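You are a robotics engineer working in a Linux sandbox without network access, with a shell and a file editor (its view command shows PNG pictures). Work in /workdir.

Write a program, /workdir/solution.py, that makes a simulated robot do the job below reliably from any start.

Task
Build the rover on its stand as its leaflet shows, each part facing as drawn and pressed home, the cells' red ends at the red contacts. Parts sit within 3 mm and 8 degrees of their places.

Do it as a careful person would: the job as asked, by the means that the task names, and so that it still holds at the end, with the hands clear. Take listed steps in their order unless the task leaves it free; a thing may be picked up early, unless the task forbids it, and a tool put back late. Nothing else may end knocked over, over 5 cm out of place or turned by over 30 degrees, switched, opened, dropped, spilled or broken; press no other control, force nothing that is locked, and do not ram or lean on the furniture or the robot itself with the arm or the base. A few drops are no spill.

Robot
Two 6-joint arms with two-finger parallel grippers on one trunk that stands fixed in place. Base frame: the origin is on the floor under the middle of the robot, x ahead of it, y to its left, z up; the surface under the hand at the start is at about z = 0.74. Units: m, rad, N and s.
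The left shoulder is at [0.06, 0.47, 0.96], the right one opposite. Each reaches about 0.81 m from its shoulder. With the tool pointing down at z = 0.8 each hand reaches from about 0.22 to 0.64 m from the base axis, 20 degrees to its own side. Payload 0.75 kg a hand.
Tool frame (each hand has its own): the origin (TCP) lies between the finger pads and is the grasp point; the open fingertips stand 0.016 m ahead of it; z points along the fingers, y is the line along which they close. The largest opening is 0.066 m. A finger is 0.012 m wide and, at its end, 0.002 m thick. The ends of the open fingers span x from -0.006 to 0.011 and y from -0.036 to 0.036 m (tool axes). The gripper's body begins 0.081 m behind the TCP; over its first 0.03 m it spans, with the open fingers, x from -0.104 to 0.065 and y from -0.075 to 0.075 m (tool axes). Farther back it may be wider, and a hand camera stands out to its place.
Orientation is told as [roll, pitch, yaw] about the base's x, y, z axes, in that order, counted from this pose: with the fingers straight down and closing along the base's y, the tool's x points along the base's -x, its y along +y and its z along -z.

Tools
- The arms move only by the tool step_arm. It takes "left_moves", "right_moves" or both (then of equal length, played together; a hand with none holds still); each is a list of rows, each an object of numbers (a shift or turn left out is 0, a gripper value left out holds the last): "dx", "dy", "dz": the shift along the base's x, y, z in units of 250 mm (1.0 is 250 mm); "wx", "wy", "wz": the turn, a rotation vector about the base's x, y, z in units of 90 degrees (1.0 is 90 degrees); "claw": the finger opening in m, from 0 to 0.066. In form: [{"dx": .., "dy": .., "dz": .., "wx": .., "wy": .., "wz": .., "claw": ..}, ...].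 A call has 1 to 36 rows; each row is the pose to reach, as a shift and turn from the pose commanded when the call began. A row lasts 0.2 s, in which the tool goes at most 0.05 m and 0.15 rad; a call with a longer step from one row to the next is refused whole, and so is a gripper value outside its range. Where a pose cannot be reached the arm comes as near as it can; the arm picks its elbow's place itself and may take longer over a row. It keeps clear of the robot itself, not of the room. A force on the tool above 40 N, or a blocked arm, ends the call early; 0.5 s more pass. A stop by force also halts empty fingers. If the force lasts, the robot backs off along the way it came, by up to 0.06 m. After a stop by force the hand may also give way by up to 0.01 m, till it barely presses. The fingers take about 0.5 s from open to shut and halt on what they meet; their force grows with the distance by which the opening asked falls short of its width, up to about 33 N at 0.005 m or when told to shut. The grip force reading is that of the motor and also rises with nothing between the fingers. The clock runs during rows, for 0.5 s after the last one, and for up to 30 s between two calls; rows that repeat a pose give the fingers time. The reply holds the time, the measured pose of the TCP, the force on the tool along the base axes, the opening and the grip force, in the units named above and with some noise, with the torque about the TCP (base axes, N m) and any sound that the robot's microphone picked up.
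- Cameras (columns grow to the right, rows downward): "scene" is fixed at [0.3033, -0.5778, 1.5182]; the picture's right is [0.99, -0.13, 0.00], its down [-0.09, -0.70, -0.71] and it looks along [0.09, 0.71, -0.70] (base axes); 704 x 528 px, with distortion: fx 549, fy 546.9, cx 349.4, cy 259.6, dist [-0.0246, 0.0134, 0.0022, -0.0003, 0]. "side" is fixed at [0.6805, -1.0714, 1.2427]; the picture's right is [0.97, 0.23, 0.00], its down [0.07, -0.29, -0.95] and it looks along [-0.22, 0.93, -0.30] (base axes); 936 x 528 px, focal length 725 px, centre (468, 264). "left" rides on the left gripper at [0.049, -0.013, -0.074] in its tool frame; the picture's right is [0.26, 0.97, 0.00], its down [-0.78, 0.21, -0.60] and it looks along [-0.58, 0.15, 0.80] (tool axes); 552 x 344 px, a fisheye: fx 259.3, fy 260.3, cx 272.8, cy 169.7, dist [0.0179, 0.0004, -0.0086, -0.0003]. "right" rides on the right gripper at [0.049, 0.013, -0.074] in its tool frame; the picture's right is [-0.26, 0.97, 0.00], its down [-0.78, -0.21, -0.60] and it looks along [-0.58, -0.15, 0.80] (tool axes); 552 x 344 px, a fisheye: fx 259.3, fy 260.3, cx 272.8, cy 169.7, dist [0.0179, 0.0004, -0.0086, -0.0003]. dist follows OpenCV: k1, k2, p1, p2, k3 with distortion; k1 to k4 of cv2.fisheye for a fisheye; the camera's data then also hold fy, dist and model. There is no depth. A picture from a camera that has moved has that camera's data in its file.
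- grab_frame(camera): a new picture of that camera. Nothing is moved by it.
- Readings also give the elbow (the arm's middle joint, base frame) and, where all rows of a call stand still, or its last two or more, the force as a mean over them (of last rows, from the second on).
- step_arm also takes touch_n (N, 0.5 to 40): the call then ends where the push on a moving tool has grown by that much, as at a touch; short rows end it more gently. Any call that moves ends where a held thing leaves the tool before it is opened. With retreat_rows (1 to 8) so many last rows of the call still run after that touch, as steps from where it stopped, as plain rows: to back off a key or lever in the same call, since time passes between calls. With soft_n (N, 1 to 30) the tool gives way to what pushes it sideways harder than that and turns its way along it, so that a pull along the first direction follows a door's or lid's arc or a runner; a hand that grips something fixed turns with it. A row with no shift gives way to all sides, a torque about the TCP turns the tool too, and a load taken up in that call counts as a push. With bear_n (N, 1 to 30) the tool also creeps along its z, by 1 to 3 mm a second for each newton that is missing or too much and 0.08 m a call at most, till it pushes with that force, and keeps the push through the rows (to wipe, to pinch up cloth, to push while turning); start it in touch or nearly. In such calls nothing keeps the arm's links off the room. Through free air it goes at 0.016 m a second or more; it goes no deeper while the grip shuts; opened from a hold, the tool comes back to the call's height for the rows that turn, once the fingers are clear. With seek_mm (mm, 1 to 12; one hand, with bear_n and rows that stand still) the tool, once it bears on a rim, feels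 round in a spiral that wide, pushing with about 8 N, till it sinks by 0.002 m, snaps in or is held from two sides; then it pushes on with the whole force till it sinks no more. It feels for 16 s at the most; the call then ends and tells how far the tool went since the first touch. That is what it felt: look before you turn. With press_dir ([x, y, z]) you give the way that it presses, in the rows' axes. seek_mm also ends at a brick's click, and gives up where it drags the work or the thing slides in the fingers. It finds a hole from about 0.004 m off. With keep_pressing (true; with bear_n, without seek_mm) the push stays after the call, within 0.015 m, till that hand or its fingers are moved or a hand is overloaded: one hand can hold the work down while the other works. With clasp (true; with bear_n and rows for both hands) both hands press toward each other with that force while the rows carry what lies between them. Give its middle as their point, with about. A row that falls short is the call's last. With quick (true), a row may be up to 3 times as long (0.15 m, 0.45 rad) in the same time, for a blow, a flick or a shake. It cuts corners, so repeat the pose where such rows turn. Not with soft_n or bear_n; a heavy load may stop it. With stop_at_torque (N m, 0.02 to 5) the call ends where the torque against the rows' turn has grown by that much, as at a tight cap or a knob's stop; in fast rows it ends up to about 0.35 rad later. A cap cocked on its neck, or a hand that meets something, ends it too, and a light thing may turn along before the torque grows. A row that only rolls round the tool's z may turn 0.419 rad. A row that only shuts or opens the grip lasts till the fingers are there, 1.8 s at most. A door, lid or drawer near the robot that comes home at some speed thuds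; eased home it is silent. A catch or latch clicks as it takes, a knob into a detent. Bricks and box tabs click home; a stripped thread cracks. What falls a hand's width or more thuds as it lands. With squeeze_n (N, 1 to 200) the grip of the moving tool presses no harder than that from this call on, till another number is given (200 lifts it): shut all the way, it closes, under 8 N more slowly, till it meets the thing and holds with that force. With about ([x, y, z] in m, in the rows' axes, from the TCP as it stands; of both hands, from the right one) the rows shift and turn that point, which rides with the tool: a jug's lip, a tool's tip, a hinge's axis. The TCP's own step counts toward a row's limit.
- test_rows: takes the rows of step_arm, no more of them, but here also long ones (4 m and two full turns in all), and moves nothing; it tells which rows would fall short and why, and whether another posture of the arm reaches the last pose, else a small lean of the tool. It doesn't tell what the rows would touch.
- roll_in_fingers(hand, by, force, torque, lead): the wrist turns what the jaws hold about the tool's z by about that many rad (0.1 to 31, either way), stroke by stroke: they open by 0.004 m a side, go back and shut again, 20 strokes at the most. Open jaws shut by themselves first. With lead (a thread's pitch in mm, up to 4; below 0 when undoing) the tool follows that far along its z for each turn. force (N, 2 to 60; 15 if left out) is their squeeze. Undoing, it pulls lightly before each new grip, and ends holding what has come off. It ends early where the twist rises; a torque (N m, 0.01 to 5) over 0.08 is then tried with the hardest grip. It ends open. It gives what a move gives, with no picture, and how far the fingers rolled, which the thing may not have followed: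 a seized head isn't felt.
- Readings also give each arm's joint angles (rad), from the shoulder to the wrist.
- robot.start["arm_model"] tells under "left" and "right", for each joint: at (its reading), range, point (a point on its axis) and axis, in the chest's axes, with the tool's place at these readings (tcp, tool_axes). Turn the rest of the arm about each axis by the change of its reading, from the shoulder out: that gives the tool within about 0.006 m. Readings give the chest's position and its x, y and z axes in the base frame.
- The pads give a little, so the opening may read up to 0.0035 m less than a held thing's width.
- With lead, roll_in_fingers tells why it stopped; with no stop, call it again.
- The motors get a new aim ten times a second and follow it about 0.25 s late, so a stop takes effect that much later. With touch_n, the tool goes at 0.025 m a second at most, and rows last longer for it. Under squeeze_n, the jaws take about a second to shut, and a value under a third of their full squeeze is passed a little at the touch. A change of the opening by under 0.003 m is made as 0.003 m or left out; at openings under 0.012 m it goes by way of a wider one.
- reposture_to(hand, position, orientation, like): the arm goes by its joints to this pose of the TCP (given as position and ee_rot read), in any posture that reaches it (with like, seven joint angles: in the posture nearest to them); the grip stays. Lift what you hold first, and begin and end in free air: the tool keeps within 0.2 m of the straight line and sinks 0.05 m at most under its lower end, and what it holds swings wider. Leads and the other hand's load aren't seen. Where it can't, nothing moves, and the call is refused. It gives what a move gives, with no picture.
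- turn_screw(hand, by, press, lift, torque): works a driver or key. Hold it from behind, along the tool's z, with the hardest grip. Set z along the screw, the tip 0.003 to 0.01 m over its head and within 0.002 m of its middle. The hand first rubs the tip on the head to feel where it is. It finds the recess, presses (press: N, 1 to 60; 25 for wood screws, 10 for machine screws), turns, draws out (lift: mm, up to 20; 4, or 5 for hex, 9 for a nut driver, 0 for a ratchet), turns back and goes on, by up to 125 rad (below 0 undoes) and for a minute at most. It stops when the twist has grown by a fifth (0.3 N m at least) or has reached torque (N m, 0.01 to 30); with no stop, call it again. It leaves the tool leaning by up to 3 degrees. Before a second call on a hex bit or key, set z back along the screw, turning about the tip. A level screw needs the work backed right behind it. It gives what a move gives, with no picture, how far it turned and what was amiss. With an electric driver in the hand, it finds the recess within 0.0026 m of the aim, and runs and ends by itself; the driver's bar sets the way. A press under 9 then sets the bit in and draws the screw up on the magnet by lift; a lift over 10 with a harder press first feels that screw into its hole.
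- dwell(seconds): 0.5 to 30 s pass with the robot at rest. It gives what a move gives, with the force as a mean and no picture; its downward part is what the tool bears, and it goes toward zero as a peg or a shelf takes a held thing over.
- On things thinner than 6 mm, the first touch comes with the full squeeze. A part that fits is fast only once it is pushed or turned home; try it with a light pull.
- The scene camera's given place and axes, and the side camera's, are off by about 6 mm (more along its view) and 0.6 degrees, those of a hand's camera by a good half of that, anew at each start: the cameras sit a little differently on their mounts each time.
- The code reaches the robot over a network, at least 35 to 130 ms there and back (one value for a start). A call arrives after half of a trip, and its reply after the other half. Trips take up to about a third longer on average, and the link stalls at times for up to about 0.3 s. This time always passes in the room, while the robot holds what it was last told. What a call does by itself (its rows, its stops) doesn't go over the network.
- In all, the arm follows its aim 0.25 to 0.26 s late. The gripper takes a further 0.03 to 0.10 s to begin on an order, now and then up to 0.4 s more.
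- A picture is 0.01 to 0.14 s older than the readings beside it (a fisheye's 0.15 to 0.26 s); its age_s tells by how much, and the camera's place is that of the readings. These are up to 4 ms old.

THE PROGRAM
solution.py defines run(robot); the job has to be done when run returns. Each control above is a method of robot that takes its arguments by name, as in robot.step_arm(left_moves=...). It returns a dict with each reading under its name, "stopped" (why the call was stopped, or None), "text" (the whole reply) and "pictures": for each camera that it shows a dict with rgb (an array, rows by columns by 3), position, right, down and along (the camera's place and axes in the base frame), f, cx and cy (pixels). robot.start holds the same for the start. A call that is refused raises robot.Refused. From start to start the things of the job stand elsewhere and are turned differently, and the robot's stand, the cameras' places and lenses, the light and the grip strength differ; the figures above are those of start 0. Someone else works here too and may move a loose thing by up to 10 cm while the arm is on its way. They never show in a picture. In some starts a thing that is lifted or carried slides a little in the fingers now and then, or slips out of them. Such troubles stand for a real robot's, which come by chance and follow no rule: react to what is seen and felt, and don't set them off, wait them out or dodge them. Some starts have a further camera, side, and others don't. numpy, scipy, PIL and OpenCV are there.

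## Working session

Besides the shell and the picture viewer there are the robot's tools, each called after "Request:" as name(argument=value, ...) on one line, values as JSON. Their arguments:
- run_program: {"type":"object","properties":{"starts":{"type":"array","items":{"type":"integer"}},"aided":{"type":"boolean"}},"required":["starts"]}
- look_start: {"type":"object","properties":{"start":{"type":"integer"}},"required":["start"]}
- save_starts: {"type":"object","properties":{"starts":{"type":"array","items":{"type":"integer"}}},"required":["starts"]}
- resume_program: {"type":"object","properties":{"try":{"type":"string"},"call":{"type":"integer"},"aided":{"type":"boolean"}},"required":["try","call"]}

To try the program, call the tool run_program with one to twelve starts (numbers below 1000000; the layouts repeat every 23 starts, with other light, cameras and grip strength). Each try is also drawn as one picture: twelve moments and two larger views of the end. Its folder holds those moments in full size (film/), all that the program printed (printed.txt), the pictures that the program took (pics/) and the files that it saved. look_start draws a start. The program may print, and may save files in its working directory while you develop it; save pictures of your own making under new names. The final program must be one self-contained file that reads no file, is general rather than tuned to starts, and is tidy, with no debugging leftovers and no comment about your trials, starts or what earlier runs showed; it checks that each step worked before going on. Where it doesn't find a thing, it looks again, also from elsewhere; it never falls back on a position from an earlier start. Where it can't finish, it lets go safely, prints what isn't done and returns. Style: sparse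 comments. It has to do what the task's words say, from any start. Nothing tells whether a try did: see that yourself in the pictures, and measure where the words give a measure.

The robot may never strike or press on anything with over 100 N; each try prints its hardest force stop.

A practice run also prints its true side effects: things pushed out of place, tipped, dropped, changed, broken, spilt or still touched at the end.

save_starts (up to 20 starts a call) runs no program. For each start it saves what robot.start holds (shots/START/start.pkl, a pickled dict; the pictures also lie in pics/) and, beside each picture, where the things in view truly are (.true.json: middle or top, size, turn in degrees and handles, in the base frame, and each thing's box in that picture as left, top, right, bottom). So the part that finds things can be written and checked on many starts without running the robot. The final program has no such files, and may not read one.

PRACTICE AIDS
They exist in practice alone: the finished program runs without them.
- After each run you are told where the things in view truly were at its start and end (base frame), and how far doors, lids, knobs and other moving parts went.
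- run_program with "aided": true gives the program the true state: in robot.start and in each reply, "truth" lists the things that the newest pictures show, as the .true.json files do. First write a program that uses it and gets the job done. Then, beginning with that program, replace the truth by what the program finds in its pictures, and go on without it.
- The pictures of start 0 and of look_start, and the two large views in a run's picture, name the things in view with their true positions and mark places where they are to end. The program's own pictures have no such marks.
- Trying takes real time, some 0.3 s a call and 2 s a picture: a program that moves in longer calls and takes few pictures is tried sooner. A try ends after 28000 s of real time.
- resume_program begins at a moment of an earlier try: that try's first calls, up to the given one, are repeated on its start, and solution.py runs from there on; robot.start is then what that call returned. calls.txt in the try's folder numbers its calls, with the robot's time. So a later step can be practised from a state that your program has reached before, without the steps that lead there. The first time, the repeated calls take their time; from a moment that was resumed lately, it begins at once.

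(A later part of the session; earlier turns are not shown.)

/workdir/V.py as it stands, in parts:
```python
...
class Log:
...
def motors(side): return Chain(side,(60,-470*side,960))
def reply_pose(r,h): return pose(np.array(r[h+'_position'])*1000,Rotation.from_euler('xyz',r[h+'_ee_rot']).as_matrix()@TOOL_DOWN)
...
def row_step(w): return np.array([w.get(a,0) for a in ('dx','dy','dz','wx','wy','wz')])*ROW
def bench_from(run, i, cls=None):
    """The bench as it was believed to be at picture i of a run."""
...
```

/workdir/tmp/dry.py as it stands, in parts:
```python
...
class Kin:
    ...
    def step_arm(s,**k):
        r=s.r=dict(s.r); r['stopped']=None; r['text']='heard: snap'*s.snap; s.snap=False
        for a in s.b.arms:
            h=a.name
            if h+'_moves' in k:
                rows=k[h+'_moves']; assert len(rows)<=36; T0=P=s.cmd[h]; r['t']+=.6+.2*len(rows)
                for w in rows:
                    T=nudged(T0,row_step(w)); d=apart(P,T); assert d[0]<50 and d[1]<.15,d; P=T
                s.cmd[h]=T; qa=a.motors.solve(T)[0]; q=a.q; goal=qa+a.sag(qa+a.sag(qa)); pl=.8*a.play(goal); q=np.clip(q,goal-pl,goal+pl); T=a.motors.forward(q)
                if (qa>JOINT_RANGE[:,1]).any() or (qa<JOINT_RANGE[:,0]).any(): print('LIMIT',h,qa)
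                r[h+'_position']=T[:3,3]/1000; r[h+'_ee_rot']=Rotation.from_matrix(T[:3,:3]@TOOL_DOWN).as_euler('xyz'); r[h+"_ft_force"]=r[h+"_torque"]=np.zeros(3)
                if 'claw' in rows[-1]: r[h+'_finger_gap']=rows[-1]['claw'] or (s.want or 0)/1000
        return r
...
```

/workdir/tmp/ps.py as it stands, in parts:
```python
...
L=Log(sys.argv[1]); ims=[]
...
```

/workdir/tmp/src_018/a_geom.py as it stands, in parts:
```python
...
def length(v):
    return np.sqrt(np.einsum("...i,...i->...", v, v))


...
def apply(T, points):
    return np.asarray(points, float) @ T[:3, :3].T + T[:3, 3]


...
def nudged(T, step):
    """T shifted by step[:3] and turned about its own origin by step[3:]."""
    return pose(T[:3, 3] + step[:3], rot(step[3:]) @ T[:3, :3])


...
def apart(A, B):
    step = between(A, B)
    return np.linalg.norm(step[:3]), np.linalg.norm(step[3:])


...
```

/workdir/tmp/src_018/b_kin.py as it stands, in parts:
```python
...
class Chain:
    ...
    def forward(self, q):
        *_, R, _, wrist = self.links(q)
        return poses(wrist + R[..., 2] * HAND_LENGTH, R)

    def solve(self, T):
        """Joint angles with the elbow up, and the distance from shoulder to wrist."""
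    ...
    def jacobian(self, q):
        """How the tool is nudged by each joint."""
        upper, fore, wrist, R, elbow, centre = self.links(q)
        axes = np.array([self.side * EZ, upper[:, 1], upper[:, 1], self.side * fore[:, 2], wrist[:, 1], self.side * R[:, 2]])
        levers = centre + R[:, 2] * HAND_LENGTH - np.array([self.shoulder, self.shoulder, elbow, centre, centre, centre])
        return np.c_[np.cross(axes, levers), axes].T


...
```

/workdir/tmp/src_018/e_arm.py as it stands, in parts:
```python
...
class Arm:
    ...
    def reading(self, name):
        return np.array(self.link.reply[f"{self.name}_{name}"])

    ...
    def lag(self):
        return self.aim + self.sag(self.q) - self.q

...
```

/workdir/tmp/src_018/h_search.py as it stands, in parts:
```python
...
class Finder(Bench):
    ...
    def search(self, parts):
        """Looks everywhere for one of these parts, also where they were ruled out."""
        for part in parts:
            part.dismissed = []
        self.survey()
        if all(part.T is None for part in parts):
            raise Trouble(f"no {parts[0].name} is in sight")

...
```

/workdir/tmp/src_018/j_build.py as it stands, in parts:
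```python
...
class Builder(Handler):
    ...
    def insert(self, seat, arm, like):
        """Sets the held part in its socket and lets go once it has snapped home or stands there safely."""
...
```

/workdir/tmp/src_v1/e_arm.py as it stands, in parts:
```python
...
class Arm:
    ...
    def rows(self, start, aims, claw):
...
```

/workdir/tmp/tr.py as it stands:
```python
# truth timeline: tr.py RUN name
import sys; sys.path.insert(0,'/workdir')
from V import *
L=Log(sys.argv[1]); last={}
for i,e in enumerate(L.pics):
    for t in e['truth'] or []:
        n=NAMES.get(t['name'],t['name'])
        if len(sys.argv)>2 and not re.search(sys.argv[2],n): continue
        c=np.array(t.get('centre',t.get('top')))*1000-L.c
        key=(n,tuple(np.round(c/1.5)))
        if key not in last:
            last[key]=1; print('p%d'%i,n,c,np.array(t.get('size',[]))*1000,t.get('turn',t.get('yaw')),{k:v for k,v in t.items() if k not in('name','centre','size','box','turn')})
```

```bash
cd /workdir && grep -E " p(1[3-6][0-9]|170) " runs/018_start9/dbg.txt | sed -E 's/ +/ /g' | cut -c1-150 | grep -vE "eyes|lies|grip|examine|slid|identify" | head -70; python tmp/tr.py 018_start9 "scanner|chassis" | cut -c1-140 | tail -12
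```

```text
 912 c579 p131 watch computer 0.86 gap 8.5 [ 0.4 -0.5 -0.8 -0.1 0.1 -0.2] 
 912 c579 p131 peck computer 0
 916 c582 p131 feel [ 0.9 -2.6 5.9] push 4.5 [ 0.5 -0.9 5.4]
 917 c583 p131 feel [ 1. -2.4 5.9] push 4.0 [-1.3 1.7 4.9]
 921 c584 p131 feel [ 1. -1.5 5.3] push 5.2 [-2. 1.4 6.1]
 925 c585 p131 feel [ 0.4 0.9 -0.1] push 9.6 [ 2.2 -3.9 10.5]
 926 c586 p131 press [ 0.1 -0.1 0.1] push 8.0 [-0.8 1.7 8.9] 0
 928 c587 p131 press [ 0.3 -0.1 -0.3] push 18.3 [ 2.6 -1.7 19.2] 0
 928 c588 p131 ~ None heard: snap
 929 c588 p131 press [ 0.2 -0.1 -0.9] push 22.8 [ 2.5 -3.3 23.7] 1
 935 c595 p134 after computer True 2 1.04 [-0.1 0.1 -0.1] 0.4 w [4.9 5.2] rss 577
 946 c600 p136 pick heat sink left cost 0.9 (0, 0) 20.0 [-0. -0.5 -0.9] [ 0. 0. 13.] sunk -0.7 
 962 c612 p137 closed heat sink [0.1 0.3] gap 18.8 of 20.0 33.6
 964 c614 p138 next heat sink left [('finish', 0.5)]
 978 c621 p141 watch heat sink 1.51 gap 18.8 [ 0.6 0.3 -0.9 -0. 0.7 0. ] 
 978 c621 p141 peck heat sink 0
 984 c627 p141 feel [ 0.9 -0.1 1.2] push 5.1 [-1.9 2. 5.7]
 986 c628 p141 press [ 0. 0.1 -0.3] push 12.4 [-1.5 0.7 13. ] 0
 986 c629 p141 ~ None heard: snap
 987 c629 p141 press [-0.2 0.5 -1.1] push 18.7 [ 0.7 -0.1 19.3] 1
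 993 c636 p144 after heat sink True 2 1.07 [0. 0. 0.2] 0.4 w [4.7 4. ] rss 577
1004 c641 p146 pick motor board right cost 8.7 (0, 0) 40.0 [-0.7 0. 0.7] [4.5 0. 8.3] sunk 0.1 
1017 c651 p147 closed motor board [-1.1 0.7] gap 38.8 of 40.0 33.4
1019 c653 p148 next motor board right [('finish', inf), ('hand_over', 8.9)]
1043 c666 p150 closed motor board [0. 0.1] gap 8.1 of 8.6 33.1
1051 c671 p151 next motor board left [('finish', 0.4)]
1062 c678 p154 watch motor board 0.87 gap 8.1 [-0.2 0.2 0.4 -0.3 -0.1 -0.1] 
1062 c678 p154 peck motor board 0
1068 c683 p154 feel [ 0.5 -0.3 1.7] push 3.6 [0. 0.9 4.5]
1070 c684 p154 press [ 0.4 0.1 -0.7] push 13.8 [-0.6 2. 14.7] 0
1070 c685 p154 ~ None heard: snap
1071 c685 p154 press [-0. 0.4 -1.4] push 17.3 [ 3.2 -4.7 18.2] 1
1076 c691 p157 after motor board True 2 1.07 [-0. -0.2 0.5] 0.9 w [4.4 5.2] rss 577
1087 c696 p159 pick scanner right cost 0.6 (0, 0) 42.0 [-0. -0.5 -0.9] [ 0. 0. 27.] sunk -0.5 
1105 c710 p160 closed scanner [-1.4 -0.5] gap 40.4 of 42.0 33.3
1107 c712 p161 next scanner right [('finish', 0.6)]
1117 c718 p164 watch scanner 0.67 gap 40.4 [ 0.7 0.1 -1.8 -0.2 0.3 -0.5] 
1117 c718 p164 peck scanner 0
1126 c721 p165 touch left [-28. 10. 102.3] [ 0.8 -0.3 -0.6] cost 4.3
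1147 c741 p165 feel [0.9 0.8 1.1] push 4.7 [-6.9 -7.4 5.5]
1149 c742 p165 press [ 0.1 -0.2 -0.1] push 15.7 [-6.6 -4.9 16.5] 0
1149 c743 p165 ~ None heard: snap
1150 c743 p165 press [-0.1 -1. -0.7] push 19.4 [-0.9 -0.5 20.2] 1
1159 c750 p165 ~ None heard: pop
1161 c753 p168 after scanner True 1 0.16 [0.6 0.9 1.4] 2.4 w [3.1] rss 577
1175 c759 p170 pick bumper right cost 8.3 (0, 0) 12.0 [-1. 0. 0.] [ 0. -38. 14.] sunk -1.0 
p0 scanner [ -76. -117.   18.] [42. 42. 36.] -23.0 {'yaw': -23.0, 'tilt': 0, 'foot_top_z': [0.74, 0.776]}
p19 rover chassis [ 1.  1. 58.] [ 84. 222.  57.] -90.0 {'yaw': -90.0, 'tilt': 0, 'foot_top_z': [0.769, 0.826]}
p161 scanner [ -74. -114.   49.] [42. 42. 36.] -23.0 {'yaw': -23.0, 'tilt': 1, 'foot_top_z': [0.77, 0.807]}
p162 scanner [ 88.   3. 121.] [42. 42. 36.] 22.0 {'yaw': 22.0, 'tilt': 1, 'foot_top_z': [0.843, 0.879]}
p163 scanner [ 87.   1. 109.] [42. 42. 36.] 22.0 {'yaw': 22.0, 'tilt': 1, 'foot_top_z': [0.831, 0.868]}
p165 scanner [ 87.   1. 108.] [42. 42. 36.] 22.0 {'yaw': 22.0, 'tilt': 0, 'foot_top_z': [0.829, 0.866]}
p166 scanner [88.  1. 83.] [42. 42. 36.] 21.0 {'yaw': 21.0, 'tilt': 0, 'foot_top_z': [0.805, 0.841]}
p210 scanner [88.  0. 84.] [42. 42. 36.] 21.0 {'yaw': 21.0, 'tilt': 1, 'foot_top_z': [0.805, 0.842]}
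```

```bash
cd /workdir && cat > tmp/cl.py <<'E'
# cl.py RUN first last : tool tip track per call (through the final calibration)
import sys; sys.path.insert(0,'/workdir')
from V import *
np.set_printoptions(precision=1)
run,a,z=sys.argv[1],int(sys.argv[2]),int(sys.argv[3]); L=Log(run)
n=sum(1 for k,r in L.calls[:a] if r is None); _,b=bench_from(run,min(n,len(L.pics)-1))
for i in range(a-1,z):
    k,r=L.calls[i]
    if r is None: print('c%d'%(i+1),'pic',k,n); n+=1; continue
    b.link.reply=r
    for arm in b.arms:
        if arm.name+'_moves' in k:
            T=arm.tool; print('c%d %.0f'%(i+1,r['t']),arm.name[0],len(k[arm.name+'_moves']),'tip',apply(T,(1.8,0,16)),'z',T[:3,2]*10,'F',arm.force,'tq',arm.reading('torque')*10,'gap %.1f'%arm.gap,(r['stopped'] or '')[:50],*re.findall('heard: .*',r['text']))
E
python tmp/cl.py 018_start9 720 753 | cut -c1-150; cat tmp/ps.py; python tmp/ps.py 018_start9 164 165 166 167
```

```text
c720 1126 l 9 tip [-26.8   8.3 132.7] z [ 7.6 -3.1 -5.7] F [-0.8  2.7  0.7] tq [ 0.1 -0.2  0.1] gap 0.0 
c721 pic left 165
c722 1127 l 4 tip [-27.7   8.8 111.3] z [ 7.6 -3.1 -5.7] F [-0.6 -0.7  0.9] tq [ 0.4 -0.1  0.6] gap 0.0 
c723 1128 l 2 tip [-28.2   9.2 104.4] z [ 7.6 -3.1 -5.8] F [0.  2.4 0.6] tq [0.1 0.1 0.2] gap 0.0 
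c724 1129 l 2 tip [-27.4   6.2 104.3] z [ 7.6 -3.2 -5.7] F [-1.9  2.   1. ] tq [0.1 0.3 0.2] gap 0.0 
c725 1130 l 2 tip [-27.7   6.1 104.1] z [ 7.6 -3.1 -5.7] F [-0.5  2.5  1.9] tq [ 0.   0.2 -0.9] gap 0.0 
c726 1131 l 2 tip [-27.6   6.  104. ] z [ 7.6 -3.1 -5.7] F [-0.7  2.2  3.4] tq [ 0.1 -0.3  0.2] gap 0.0 
c727 1132 l 2 tip [-27.2   5.9 103.7] z [ 7.6 -3.1 -5.7] F [-0.3  2.3  6.1] tq [ 0.2 -0.9  0. ] gap 0.0 
c728 1134 l 4 tip [-26.9   5.7 103.6] z [ 7.6 -3.1 -5.7] F [-1.6  0.3 11.6] tq [-0.1 -1.3  0.7] gap 0.0 
c729 1135 l 4 tip [-26.9   5.7 103.5] z [ 7.6 -3.1 -5.7] F [-2.6  2.1 11.3] tq [-0.6 -0.9 -0.3] gap 0.0 
c730 1136 r 2 tip [ 90.    3.7 106.5] z [ 3.7  3.5 -8.6] F [0.1 0.8 0.8] tq [-0.3  0.3  0.2] gap 40.4 
c731 1137 r 2 tip [ 90.3   3.7 102.5] z [ 3.7  3.5 -8.6] F [-0.2 -0.5  0.8] tq [-0.5  0.5 -0.2] gap 40.4 
c732 1138 r 2 tip [ 90.2   3.  100.3] z [ 3.7  3.5 -8.6] F [0.9 0.2 0.8] tq [-0.4  0.8  0.3] gap 40.4 
c733 1139 r 2 tip [89.6  3.7 99.8] z [ 3.7  3.5 -8.6] F [-0.1  1.3  0.5] tq [-0.3  0.3  0. ] gap 40.4 
c734 1140 r 2 tip [89.3  3.4 96.4] z [ 3.8  3.5 -8.6] F [2.  1.5 0.3] tq [-0.5 -0.5 -0.6] gap 40.4 
c735 1141 r 2 tip [89.4  3.3 95.9] z [ 3.7  3.5 -8.6] F [-1.2 -2.   0.3] tq [ 0.1 -0.7 -0.2] gap 40.4 
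c736 1142 r 2 tip [90.   3.8 93.4] z [ 3.8  3.5 -8.6] F [-2.8 -2.7  2.4] tq [-1.2  1.6  0.4] gap 40.4 
c737 1143 r 2 tip [90.1  3.9 93.2] z [ 3.8  3.5 -8.6] F [-4.  -3.9  2.3] tq [-1.8  1.8 -0.1] gap 40.4 
c738 1144 r 2 tip [89.9  3.9 88.8] z [ 3.7  3.5 -8.6] F [-3.6 -3.6  1.5] tq [-0.4 -0.1  0.1] gap 40.4 
c739 1145 r 2 tip [90.3  4.1 88.7] z [ 3.7  3.5 -8.6] F [-5.2 -5.4  3.7] tq [-1.4  2.2 -0.1] gap 40.4 
c740 1146 r 2 tip [90.4  4.2 88.7] z [ 3.8  3.5 -8.6] F [-3.5 -4.1  3.9] tq [-1.9  2.5  0. ] gap 40.4 
c741 1147 r 2 tip [90.5  4.7 88.6] z [ 3.8  3.5 -8.6] F [-6.9 -7.4  5.5] tq [-0.5  1.   0.2] gap 40.3 
c742 1149 r 4 tip [90.7  4.5 88.5] z [ 3.8  3.4 -8.6] F [-6.6 -4.9 16.5] tq [0.6 0.3 0.1] gap 40.3 
c743 1150 r 4 tip [90.6  3.7 87.9] z [ 3.7  3.4 -8.6] F [-0.9 -0.5 20.2] tq [ 1.2 -1.5 -0.8] gap 40.3  heard: snap
c744 1152 r 5 tip [90.4  4.1 87.7] z [ 3.7  3.4 -8.6] F [-0.4 -1.8  3.3] tq [-0.5 -4.1 -1.4] gap 40.3 
c745 1153 r 4 tip [90.   4.  87.7] z [ 3.7  3.4 -8.6] F [-0.8  1.8  2.3] tq [-1.5  2.1 -0.6] gap 40.4 
c746 1154 l 4 tip [-26.6   5.3 103. ] z [ 7.6 -3.1 -5.7] F [0.3 1.2 4.1] tq [-0.6 -0.8 -0.9] gap 0.0 
c747 1156 l 4 tip [-26.5   5.2 103.2] z [ 7.6 -3.1 -5.7] F [ 0.5 -2.4 -2.4] tq [-0.1 -0.1  0. ] gap 0.0 
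c748 1158 l 6 tip [-27.2   7.2 104.9] z [ 7.4 -3.  -6. ] F [ 16.  -20.3 -16.8] tq [-1.6  0.2 -1.6] gap 0.0 
c749 1159 r 3 tip [92.5  1.  88. ] z [ 3.8  3.4 -8.6] F [-1.8 -1.4 -0.4] tq [ 0.3 -0.6  0.4] gap 56.3 
c750 1161 r 6 tip [ 80.1 -12.4 115.7] z [ 3.8  3.4 -8.6] F [ 5.   3.2 -1.6] tq [-0.5  0.6 -0.2] gap 56.3  heard: pop
c751 pic right 166
c752 pic left 167
c753 pic right 168
# sheet of whole pictures with the believed outlines: ps.py RUN i j k ...
import sys; sys.path.insert(0,'/workdir')
from V import *
L=Log(sys.argv[1]); ims=[]
for i in map(int,sys.argv[2:]):
    p=L.pic(i); outl=[Outline(p,s,T,[b for b in p.bodies if b[1] is not T],3) for s,T in p.bodies if s is CHASSIS or any(s is k.shape for k in KINDS.values())]
    im=overlay(p,[o for o in outl if len(o.pixels)],1.4 if p.rgb.shape[1]<600 else 1.1); cv2.putText(im,'p%d'%i,(3,14),0,.5,(255,255,0),1); ims.append(im)
sheet(ims,2)
```

View /workdir/tmp/a.png

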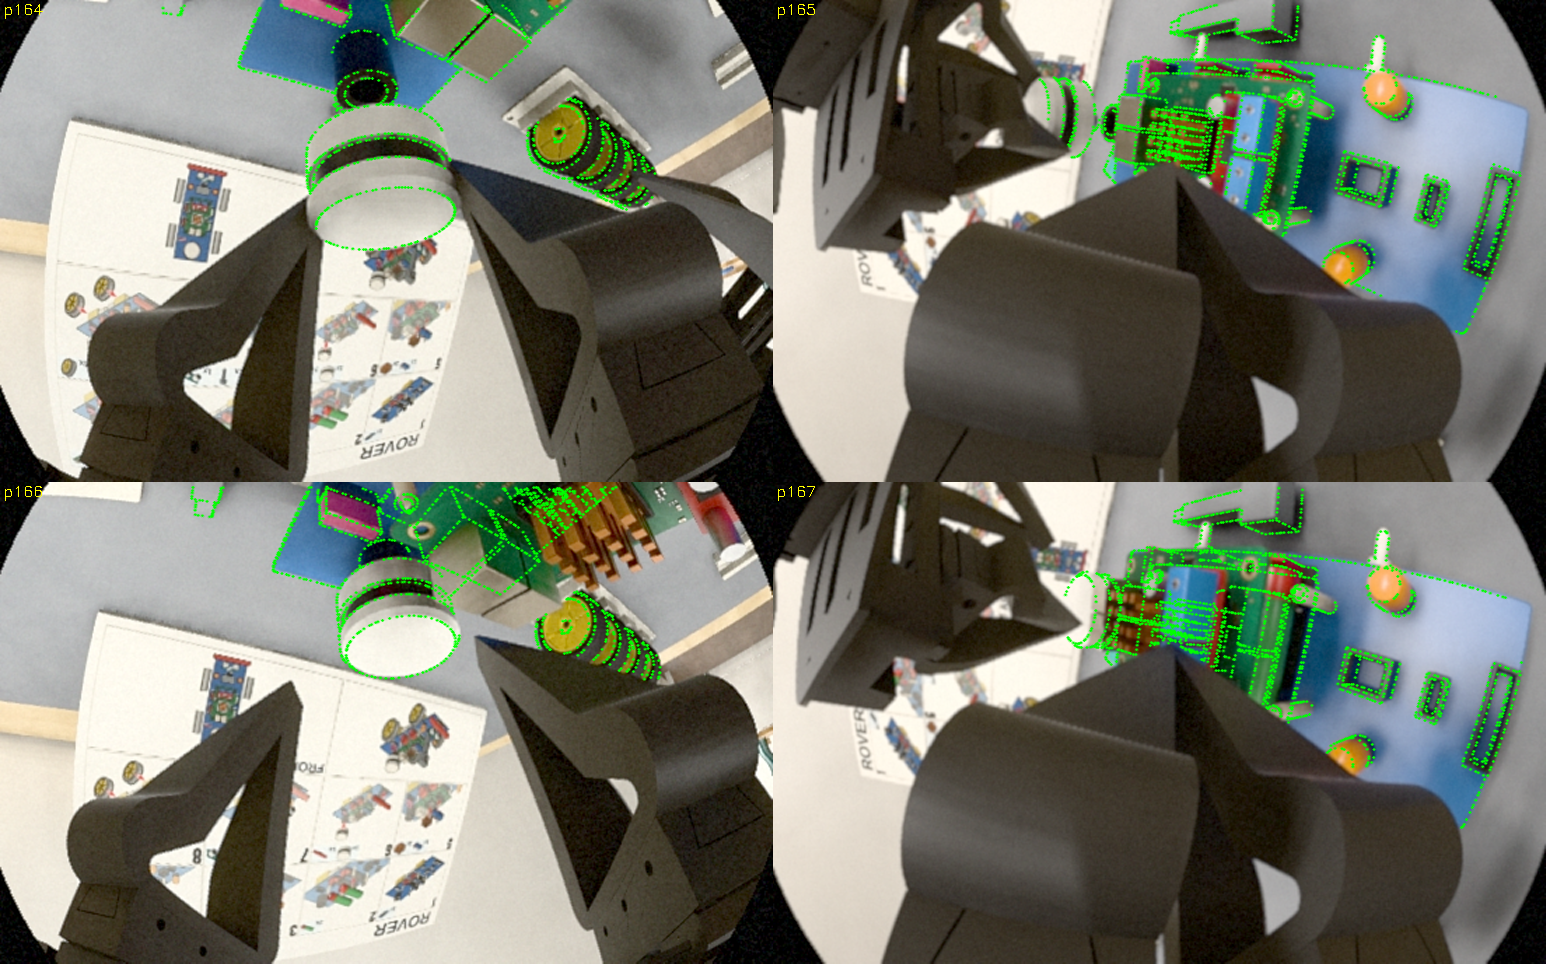

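```bash
cd /workdir && cat > tmp/q15.py <<'E'
import sys; sys.path.insert(0,'/workdir')
from V import *
np.set_printoptions(precision=1)
for run in sys.argv[1:]:
    L=Log(run); cmd={}; out=[]; big=[]
    prev=None
    for i,((k,r),aims) in enumerate(zip([c for c in L.calls if c[1] is not None],L.D['aims'])):
        for h,side in (('left',-1),('right',1)):
            if h+'_moves' in k and prev is not None:
                M=motors(side); T0=M.forward(aims[h=='right']); rows=[nudged(T0,row_step(w)) for w in k[h+'_moves']]
                P0,P1=reply_pose(prev,h),reply_pose(r,h)
                if r['stopped'] and 'blocked' in r['stopped']:
                    n=int(re.search(r'row (\d+)',r['stopped']).group(1))
                    print(run,'%.0f'%r['t'],h,n,len(rows),'lag mm',[int(apart(P0,T)[0]) for T in rows][:6],'deg',[int(apart(P0,T)[1]*57.3) for T in rows][:6],'moved %.1f'%apart(P0,P1)[0],'snap' in r['text'],'F0',np.array(prev[h+'_ft_force']),'F1',np.array(r[h+'_ft_force']))
                elif not r['stopped']: big.append((round(apart(P1,rows[-1])[0]),round(apart(P1,rows[-1])[1]*57.3),round(float(length(np.array(r[h+'_ft_force']))))))
        prev=r
    print(run,'largest unstopped lags',sorted(big)[-6:],sorted(big,key=lambda x:x[1])[-3:])
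E
python tmp/q15.py 018_start1 018_start2 018_start3 018_start9 018_start22 016_start5 016_start7 016_start11 | cut -c1-190; grep -c "no hold" runs/01[68]_*/dbg.txt | tr '\n' ' '
```

```text
018_start1 1846 right 5 5 lag mm [77, 85, 93, 93, 93] deg [6, 7, 8, 8, 8] moved 1.5 True F0 [ -0.6 -17.2  -2.3] F1 [-0.2 -1.5  0.9]
018_start1 largest unstopped lags [(53, 5, 16), (53, 5, 18), (63, 7, 20), (70, 6, 17), (70, 7, 19), (77, 7, 16)] [(63, 7, 20), (77, 7, 16), (70, 7, 19)]
018_start2 1742 right 3 4 lag mm [91, 100, 100, 100] deg [7, 8, 8, 8] moved 0.6 False F0 [ -0.8 -20.1   1. ] F1 [ 0.   0.  -0.6]
018_start2 1782 right 3 5 lag mm [88, 99, 109, 109, 109] deg [8, 9, 10, 10, 10] moved 1.0 True F0 [  0.2 -15.2   0. ] F1 [-0.7  0.5  0.8]
018_start2 largest unstopped lags [(45, 5, 8), (47, 5, 11), (49, 5, 11), (54, 5, 14), (78, 8, 15), (82, 7, 20)] [(42, 5, 9), (82, 7, 20), (78, 8, 15)]
018_start3 1550 right 4 4 lag mm [80, 91, 91, 91] deg [7, 8, 8, 8] moved 0.1 True F0 [  0.9 -16.6  -0.3] F1 [-0.6  0.3 -0.8]
018_start3 1693 right 3 4 lag mm [71, 76, 76, 76] deg [7, 8, 8, 8] moved 0.3 True F0 [  3.1 -19.8  -0.2] F1 [ 3.1  3.3 -1.5]
018_start3 1748 left 4 4 lag mm [89, 101, 101, 101] deg [7, 8, 8, 8] moved 1.3 False F0 [ 3.9 13.1 -5.2] F1 [-0.4  1.2 -1.1]
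018_start3 1778 left 4 5 lag mm [81, 90, 100, 100, 100] deg [7, 8, 9, 9, 9] moved 0.3 True F0 [-3.  18.7  0.7] F1 [ 1.5 -0.2 -0.1]
018_start3 largest unstopped lags [(54, 5, 16), (66, 8, 20), (67, 6, 20), (70, 6, 17), (72, 7, 19), (78, 7, 15)] [(78, 7, 15), (72, 7, 19), (66, 8, 20)]
018_start9 1504 left 5 20 lag mm [42, 71, 101, 124, 117, 111] deg [3, 5, 6, 7, 5, 8] moved 25.4 False F0 [ 2.1 -1.4 -4.2] F1 [-1.4  1.7  0.7]
018_start9 1872 right 3 4 lag mm [87, 94, 94, 94] deg [7, 8, 8, 8] moved 0.6 False F0 [  2.4 -18.4   0.7] F1 [-1.4  0.1 -0.2]
018_start9 1916 right 3 5 lag mm [82, 91, 99, 99, 99] deg [8, 9, 9, 9, 9] moved 1.0 False F0 [  1.7 -15.7   0.8] F1 [-1.1 -0.2  1.3]
018_start9 2150 left 4 4 lag mm [87, 97, 97, 97] deg [7, 8, 8, 8] moved 0.5 False F0 [ 0.  17.9 -0.1] F1 [-3.5  2.2  4. ]
018_start9 2196 left 4 5 lag mm [78, 88, 98, 98, 98] deg [7, 8, 9, 9, 9] moved 1.0 True F0 [ 2.5 13.2 -1.3] F1 [-0.6  0.8  0.4]
018_start9 largest unstopped lags [(68, 8, 20), (69, 7, 13), (75, 7, 16), (77, 6, 18), (77, 8, 16), (80, 7, 19)] [(69, 7, 13), (77, 8, 16), (68, 8, 20)]
018_start22 1303 right 3 4 lag mm [90, 102, 102, 102] deg [8, 9, 9, 9] moved 0.5 False F0 [  3.1 -14.7  -0.3] F1 [-0.8  0.7 -0.3]
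018_start22 1340 right 4 5 lag mm [78, 86, 95, 95, 95] deg [7, 8, 9, 9, 9] moved 0.7 True F0 [  1.  -15.7   0.7] F1 [ 1.2  0.3 -1. ]
018_start22 2695 left 4 4 lag mm [87, 100, 100, 100] deg [8, 9, 9, 9] moved 0.6 False F0 [-1.1 17.6  1.3] F1 [-1.3  0.3  0.8]
018_start22 largest unstopped lags [(51, 5, 8), (56, 5, 14), (67, 6, 21), (70, 7, 16), (74, 7, 18), (79, 7, 15)] [(79, 7, 15), (70, 7, 16), (74, 7, 18)]
016_start5 1208 right 3 3 lag mm [80, 91, 91] deg [6, 7, 7] moved 1.4 False F0 [ -2.4 -19.5   1.9] F1 [-1.3 -1.1  0.9]
016_start5 1260 right 3 3 lag mm [88, 97, 97] deg [8, 9, 9] moved 1.6 True F0 [  1.  -15.4   0. ] F1 [-1.7 -1.4  1.2]
016_start5 1398 left 3 3 lag mm [79, 89, 89] deg [6, 7, 7] moved 0.3 True F0 [-3.4 20.2  2.9] F1 [ 0.8 -1.  -1.6]
016_start5 largest unstopped lags [(58, 6, 24), (59, 6, 14), (66, 7, 21), (69, 5, 21), (70, 6, 20), (79, 7, 15)] [(58, 6, 24), (79, 7, 15), (66, 7, 21)]
016_start7 largest unstopped lags [(56, 6, 29), (56, 6, 30), (58, 5, 19), (63, 5, 21), (70, 6, 22), (88, 7, 24)] [(17, 7, 12), (20, 7, 9), (88, 7, 24)]
016_start11 1328 right 3 3 lag mm [78, 88, 88] deg [7, 8, 8] moved 0.8 True F0 [ -2.4 -17.6   1.5] F1 [-1.1 -0.8  0.1]
016_start11 largest unstopped lags [(48, 4, 19), (57, 4, 20), (58, 5, 19), (68, 6, 18), (69, 6, 25), (78, 6, 23)] [(68, 6, 18), (78, 6, 23), (69, 6, 25)]
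runs/016_start1/dbg.txt:0 runs/016_start10/dbg.txt:0 runs/016_start11/dbg.txt:0 runs/016_start12/dbg.txt:0 runs/016_start14/dbg.txt:0 runs/016_start17/dbg.txt:0 runs/016_start2/dbg.txt:0 runs/016_start22/dbg.txt:0 runs/016_start3/dbg.txt:0 runs/016_start5/dbg.txt:0 runs/016_start7/dbg.txt:1 runs/016_start9/dbg.txt:0 runs/018_start1/dbg.txt:0 runs/018_start12/dbg.txt:22 runs/018_start13/dbg.txt:1 runs/018_start17/dbg.txt:0 runs/018_start2/dbg.txt:0 runs/018_start22/dbg.txt:0 runs/018_start3/dbg.txt:0 runs/018_start9/dbg.txt:0 
```

```bash
cd /workdir && cat > tmp/q16.py <<'E'
import sys; sys.path.insert(0,'/workdir')
from V import *
np.set_printoptions(precision=1)
for run in sys.argv[1:]:
    L=Log(run); prev=None; rowsout=[]
    for i,((k,r),aims) in enumerate(zip([c for c in L.calls if c[1] is not None],L.D['aims'])):
        for h,side in (('left',-1),('right',1)):
            if h+'_moves' in k and prev is not None and not r['stopped']:
                M=motors(side); T0=M.forward(aims[h=='right']); T=nudged(T0,row_step(k[h+'_moves'][-1])); P=reply_pose(r,h)
                q=M.solve(P)[0]; lag=M.solve(T)[0]-q; J=M.jacobian(q); F=np.array(r[h+'_ft_force']); tq=-(F@J[:3]/1000+np.array(r[h+'_torque'])@J[3:])
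                if abs(lag[0])>.075 and abs(F[1])>8: rowsout.append('%s%.0f lag %.0f tq %.1f F %s%s'%(h[0],r['t'],abs(lag[0])*1e3,abs(tq[0]),F,' SNAP'*('snap' in r['text'])))
        prev=r
    print(run); print('\n'.join(' | '.join(rowsout[i:i+3]) for i in range(0,min(len(rowsout),15),3)))
E
python tmp/q16.py 018_start1 018_start3 018_start12 018_start13 018_start17 016_start7 016_start11 | cut -c1-190
```

```text
018_start1
r1843 lag 76 tq 6.3 F [  4.6 -10.1   2.8] | r1844 lag 107 tq 7.7 F [ -0.6 -17.2  -2.3] | r1949 lag 87 tq 6.5 F [  0.8 -16.9  -0.5]
r1951 lag 113 tq 8.1 F [  2.6 -19.9  -2.8] SNAP | l2022 lag 79 tq 5.8 F [-2.6 15.4  3. ] | l2024 lag 115 tq 7.9 F [ 0.9 16.3  0.2] SNAP
l2095 lag 91 tq 5.9 F [-0.8 18.2 -0.3] | l2096 lag 123 tq 8.3 F [ 5.3 18.1 -1.1] SNAP
018_start3
r1547 lag 85 tq 6.4 F [ -2.  -15.5   0.6] | r1549 lag 112 tq 8.0 F [  0.9 -16.6  -0.3] | r1690 lag 88 tq 5.2 F [ 4.9 -9.5  1. ]
r1692 lag 125 tq 8.1 F [  3.1 -19.8  -0.2] | l1747 lag 116 tq 7.7 F [ 3.9 13.1 -5.2] | l1775 lag 77 tq 6.2 F [-2.  15.5  1.9]
l1777 lag 107 tq 7.3 F [-3.  18.7  0.7] | l1845 lag 86 tq 5.7 F [-1.2 17.7 -0.9] | l1846 lag 118 tq 7.5 F [ 1.5 19.9  2.8] SNAP
018_start12
r2392 lag 117 tq 8.6 F [ -2.3 -21.5   2.8] | l2466 lag 81 tq 6.2 F [  1.4 -18.8  -3.5] | l2467 lag 108 tq 8.1 F [  0.6 -23.4  -2.8] SNAP
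l2544 lag 77 tq 5.3 F [-3.8 13.6  1.5] | l2545 lag 118 tq 8.6 F [-2.6 19.7  3. ] SNAP | l2619 lag 97 tq 6.3 F [-0.3 17.3  0. ]
l2621 lag 124 tq 8.7 F [ 1.9 23.1 -2. ] SNAP
018_start13
r1674 lag 77 tq 5.0 F [ -1.4 -12.6   1.9] | r1676 lag 121 tq 8.4 F [ -1.7 -20.1   0.7] | l1752 lag 86 tq 5.8 F [  1.9 -19.2  -2.3]
l1754 lag 120 tq 9.0 F [ -0.6 -24.7  -1.2] SNAP | l1848 lag 124 tq 8.9 F [ 1.1 18.9 -2. ] SNAP | l1906 lag 96 tq 6.4 F [ 2.7 15.4 -3.3]
l1908 lag 121 tq 7.3 F [ 2.  19.  -3.6] SNAP
018_start17
r1479 lag 117 tq 8.2 F [ -1.2 -18.8   0.6] | l1557 lag 86 tq 7.2 F [  1.5 -21.9  -3.2] | l1558 lag 103 tq 8.1 F [ -1.7 -19.8  -1.3] SNAP
l1658 lag 87 tq 5.5 F [-3.9 15.   2.6] | l1660 lag 128 tq 8.8 F [ 2.7 16.9  1.5] | l1721 lag 98 tq 7.1 F [ 1.8 17.7 -0.3]
l1722 lag 116 tq 7.4 F [-0.1 19.9 -2.8] SNAP
016_start7
r2096 lag 86 tq 5.9 F [ -3.7 -16.    1.9] | r2097 lag 118 tq 8.3 F [ -3.8 -21.5   2.5] SNAP | r2221 lag 95 tq 5.4 F [ -4.8 -20.    2.6] SNAP
l2284 lag 89 tq 6.2 F [-5.  18.7  7.4] | l2286 lag 126 tq 9.7 F [-2.3 24.1  1.5] SNAP | l2359 lag 95 tq 5.6 F [-2.2 19.2  1.6] SNAP
016_start11
r1326 lag 78 tq 5.4 F [ -2.9 -14.4   1.5] | r1327 lag 110 tq 7.0 F [ -2.4 -17.6   1.5] | r1449 lag 90 tq 5.5 F [ -2.9 -19.3   0.6] SNAP
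l1523 lag 87 tq 5.5 F [-7.  18.4  4.8] | l1524 lag 121 tq 9.6 F [-0.4 21.9  6.8] SNAP | l1586 lag 76 tq 5.1 F [-1.8 16.1  0.9]
l1587 lag 100 tq 7.4 F [ 1.1 19.1 -0.7] | l1588 lag 120 tq 9.2 F [ 0.4 25.4  0.2] SNAP | l1590 lag 81 tq 5.8 F [-2.5 19.2  2.1]
```

```bash
cd /workdir && grep -E "left the tool" runs/01[5678]_*/dbg.txt | cut -c1-70; for s in 2 17; do echo == $s; grep -E " fuse" runs/018_start$s/dbg.txt | sed -E 's/ +/ /g' | cut -c1-130 | grep -E "pick|closed|grip|next|!!" | head -14; done; echo; awk '$1>195 && $1<240' runs/018_start9/dbg.txt | sed -E 's/ +/ /g' | cut -c1-130; python tmp/cl.py 018_start9 130 138 | cut -c1-150
```

```text
runs/016_start17/dbg.txt: 169 c96 p30   ~ stopped in row 6 (left hand)
runs/016_start2/dbg.txt: 175 c83 p33   ~ stopped in row 2 (left hand):
runs/016_start5/dbg.txt:1012 c695 p155   ~ stopped in row 12 (right ha
runs/017_start11/dbg.txt: 137 c70 p23   ~ stopped in row 1 (left hand)
runs/018_start1/dbg.txt:1423 c879 p196   ~ stopped in row 2 (left hand
runs/018_start17/dbg.txt: 358 c220 p56   ~ stopped in row 20 (left han
runs/018_start2/dbg.txt: 393 c223 p61   ~ stopped in row 16 (left hand
runs/018_start2/dbg.txt:1094 c641 p154   ~ stopped in row 15 (left han
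== 2
 258 c142 p48 pick fuse left cost 12.5 (0, 0) 20.0 [-1. 0. 0.] [ 3.6 -0. 10. ] sunk 0.4 
 281 c157 p49 closed fuse [-0.9 0.4] gap 18.8 of 20.0 9.9
 283 c159 p50 grip fuse 1.81 gap 18.8 [ 0.2 0.3 0.5 0.3 -1.1 0.1] 
 283 c159 p50 next fuse left [('finish', inf), ('hand_over', 10.7)]
 292 c162 p51 grip fuse 1.67 gap 18.8 [-0. -0. 0. 0.1 2.8 0.2] 
 311 c173 p52 closed fuse [ 0.1 -0. ] gap 17.9 of 19.0 32.8
 319 c178 p53 grip fuse 1.02 gap 17.9 [ 0.2 0. -0.3 -0.1 0.9 0.1] 
 319 c178 p53 next fuse right [('finish', inf)]
 335 c182 p54 grip fuse 1.02 gap 17.9 [-0.2 -0. 0.2 -0.1 -0.7 0.3] 
 351 c192 p56 pick fuse right cost 11.2 (0, 0) 20.0 [-1. 0. 0.] [ 3.6 -0. 10. ] sunk 1.9 
 365 c203 p57 closed fuse [0. 0.1] gap 18.8 of 20.0 9.5
 367 c205 p58 grip fuse 1.67 gap 18.8 [-0.5 -0.2 -0.1 0.8 2.2 0.2] 
 367 c205 p58 next fuse right [('finish', inf), ('hand_over', 8.8)]
 371 c207 p59 grip fuse 1.52 gap 18.8 [-0.1 -0.1 0.2 0.6 0.6 -0.1] 
== 17
 216 c129 p39 !! the fuse can't be reached
 226 c134 p41 !! the fuse can't be reached
 237 c138 p43 pick fuse left cost 12.5 (0, 0) 19.0 [ 1. -0. 0.3] [-3.5 0. 9.1] sunk 0.5 
 256 c151 p44 closed fuse [1.9 0.1] gap 17.8 of 19.0 32.9
 258 c153 p45 grip fuse 1.91 gap 17.8 [ 0.2 0.1 0.3 -0.2 -2. -0.3] 
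 258 c153 p45 next fuse left [('finish', inf), ('hand_over', 12.2)]
 263 c155 p46 grip fuse 2.02 gap 17.8 [-0.7 0.1 1.6 -0.1 7.7 -0.5] 
 280 c169 p47 closed fuse [-0.1 1.6] gap 4.3 of 5.0 32.9
 288 c174 p48 grip fuse 0.55 gap 4.1 [-0.6 0.1 0.2 -0.3 -3.3 -1.1] 
 288 c174 p48 next fuse right [('finish', inf), ('hand_over', 26.0)]
 297 c177 p49 grip fuse 0.70 gap 4.1 [ 0.3 -0.1 0.8 -0.3 0.8 0.6] 
 312 c189 p50 closed fuse [ 1.5 -0.2] gap 17.8 of 19.0 32.8
 321 c194 p51 grip fuse 1.84 gap 17.8 [-0.7 0.2 0.7 -1.8 4.9 -0.4] 
 321 c194 p51 next fuse left [('finish', inf), ('set_down', 16.1)]

 222 c136 p35 ~ stopped in row 2 (left hand): the force on the tool passed its limit at 40 N (the readings are from after the stop
 223 c136 p35 ! the arm was stopped
 226 c137 p35 eyes 278.18949130458367 98.37042905701574
 226 c139 p37 watch cell 0.83 gap 16.9 [-0.5 0.3 0.9 -0.4 1.4 -0.1] 
 226 c139 p37 unsnapped cell [-9.1 13.9 16. -2.3 -2.6 0. ]
 235 c142 p37 eyes 171.86942819003065 111.86096988085222
 235 c144 p39 watch cell 0.96 gap 16.9 [ 0.2 0.2 -1.1 0.3 1. 0.5] 
 235 c144 p39 peck cell 1
c130 217 l 2 tip [-19.2  13.1  78.9] z [ 1.8 -0.1 -9.8] F [  7.5 -10.1  -0.2] tq [ 0.5 -0.7  0.2] gap 16.9 
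c131 218 l 2 tip [-19.2  13.7  79. ] z [ 1.8 -0.2 -9.8] F [  8.  -10.8  -0.2] tq [-0.3 -0.4  0.1] gap 16.9 
c132 219 l 2 tip [-19.2  14.3  79.2] z [ 1.9 -0.3 -9.8] F [ 11.7 -14.5  -1.9] tq [-0.6 -0.2  0.4] gap 16.9 
c133 220 l 2 tip [-19.3  14.4  79.3] z [ 1.9 -0.4 -9.8] F [ 15.  -19.7  -3.2] tq [-1.6 -1.3  0. ] gap 16.9 
c134 221 l 2 tip [-19.4  14.5  79.4] z [ 2.  -0.4 -9.8] F [ 19.7 -25.5  -6.1] tq [-3.  -2.5 -0.2] gap 16.9 
c135 222 l 2 tip [-19.6  14.7  79.6] z [ 2.  -0.5 -9.8] F [ 25.2 -31.   -7.7] tq [-3.5 -2.5  0.4] gap 16.9 
c136 223 l 2 tip [-19.2  14.2  79.8] z [ 2.1 -0.6 -9.8] F [-0.7  0.  -5.7] tq [-2.1 -1.  -0.2] gap 16.9 stopped in row 2 (left hand): the force on the
c137 226 r 12 tip [ -60.2 -152.4  137.5] z [2.2 9.8 0.1] F [1.1 0.  0.2] tq [ 0.  -0.2  0.3] gap 66.0 
c138 pic right 36
```

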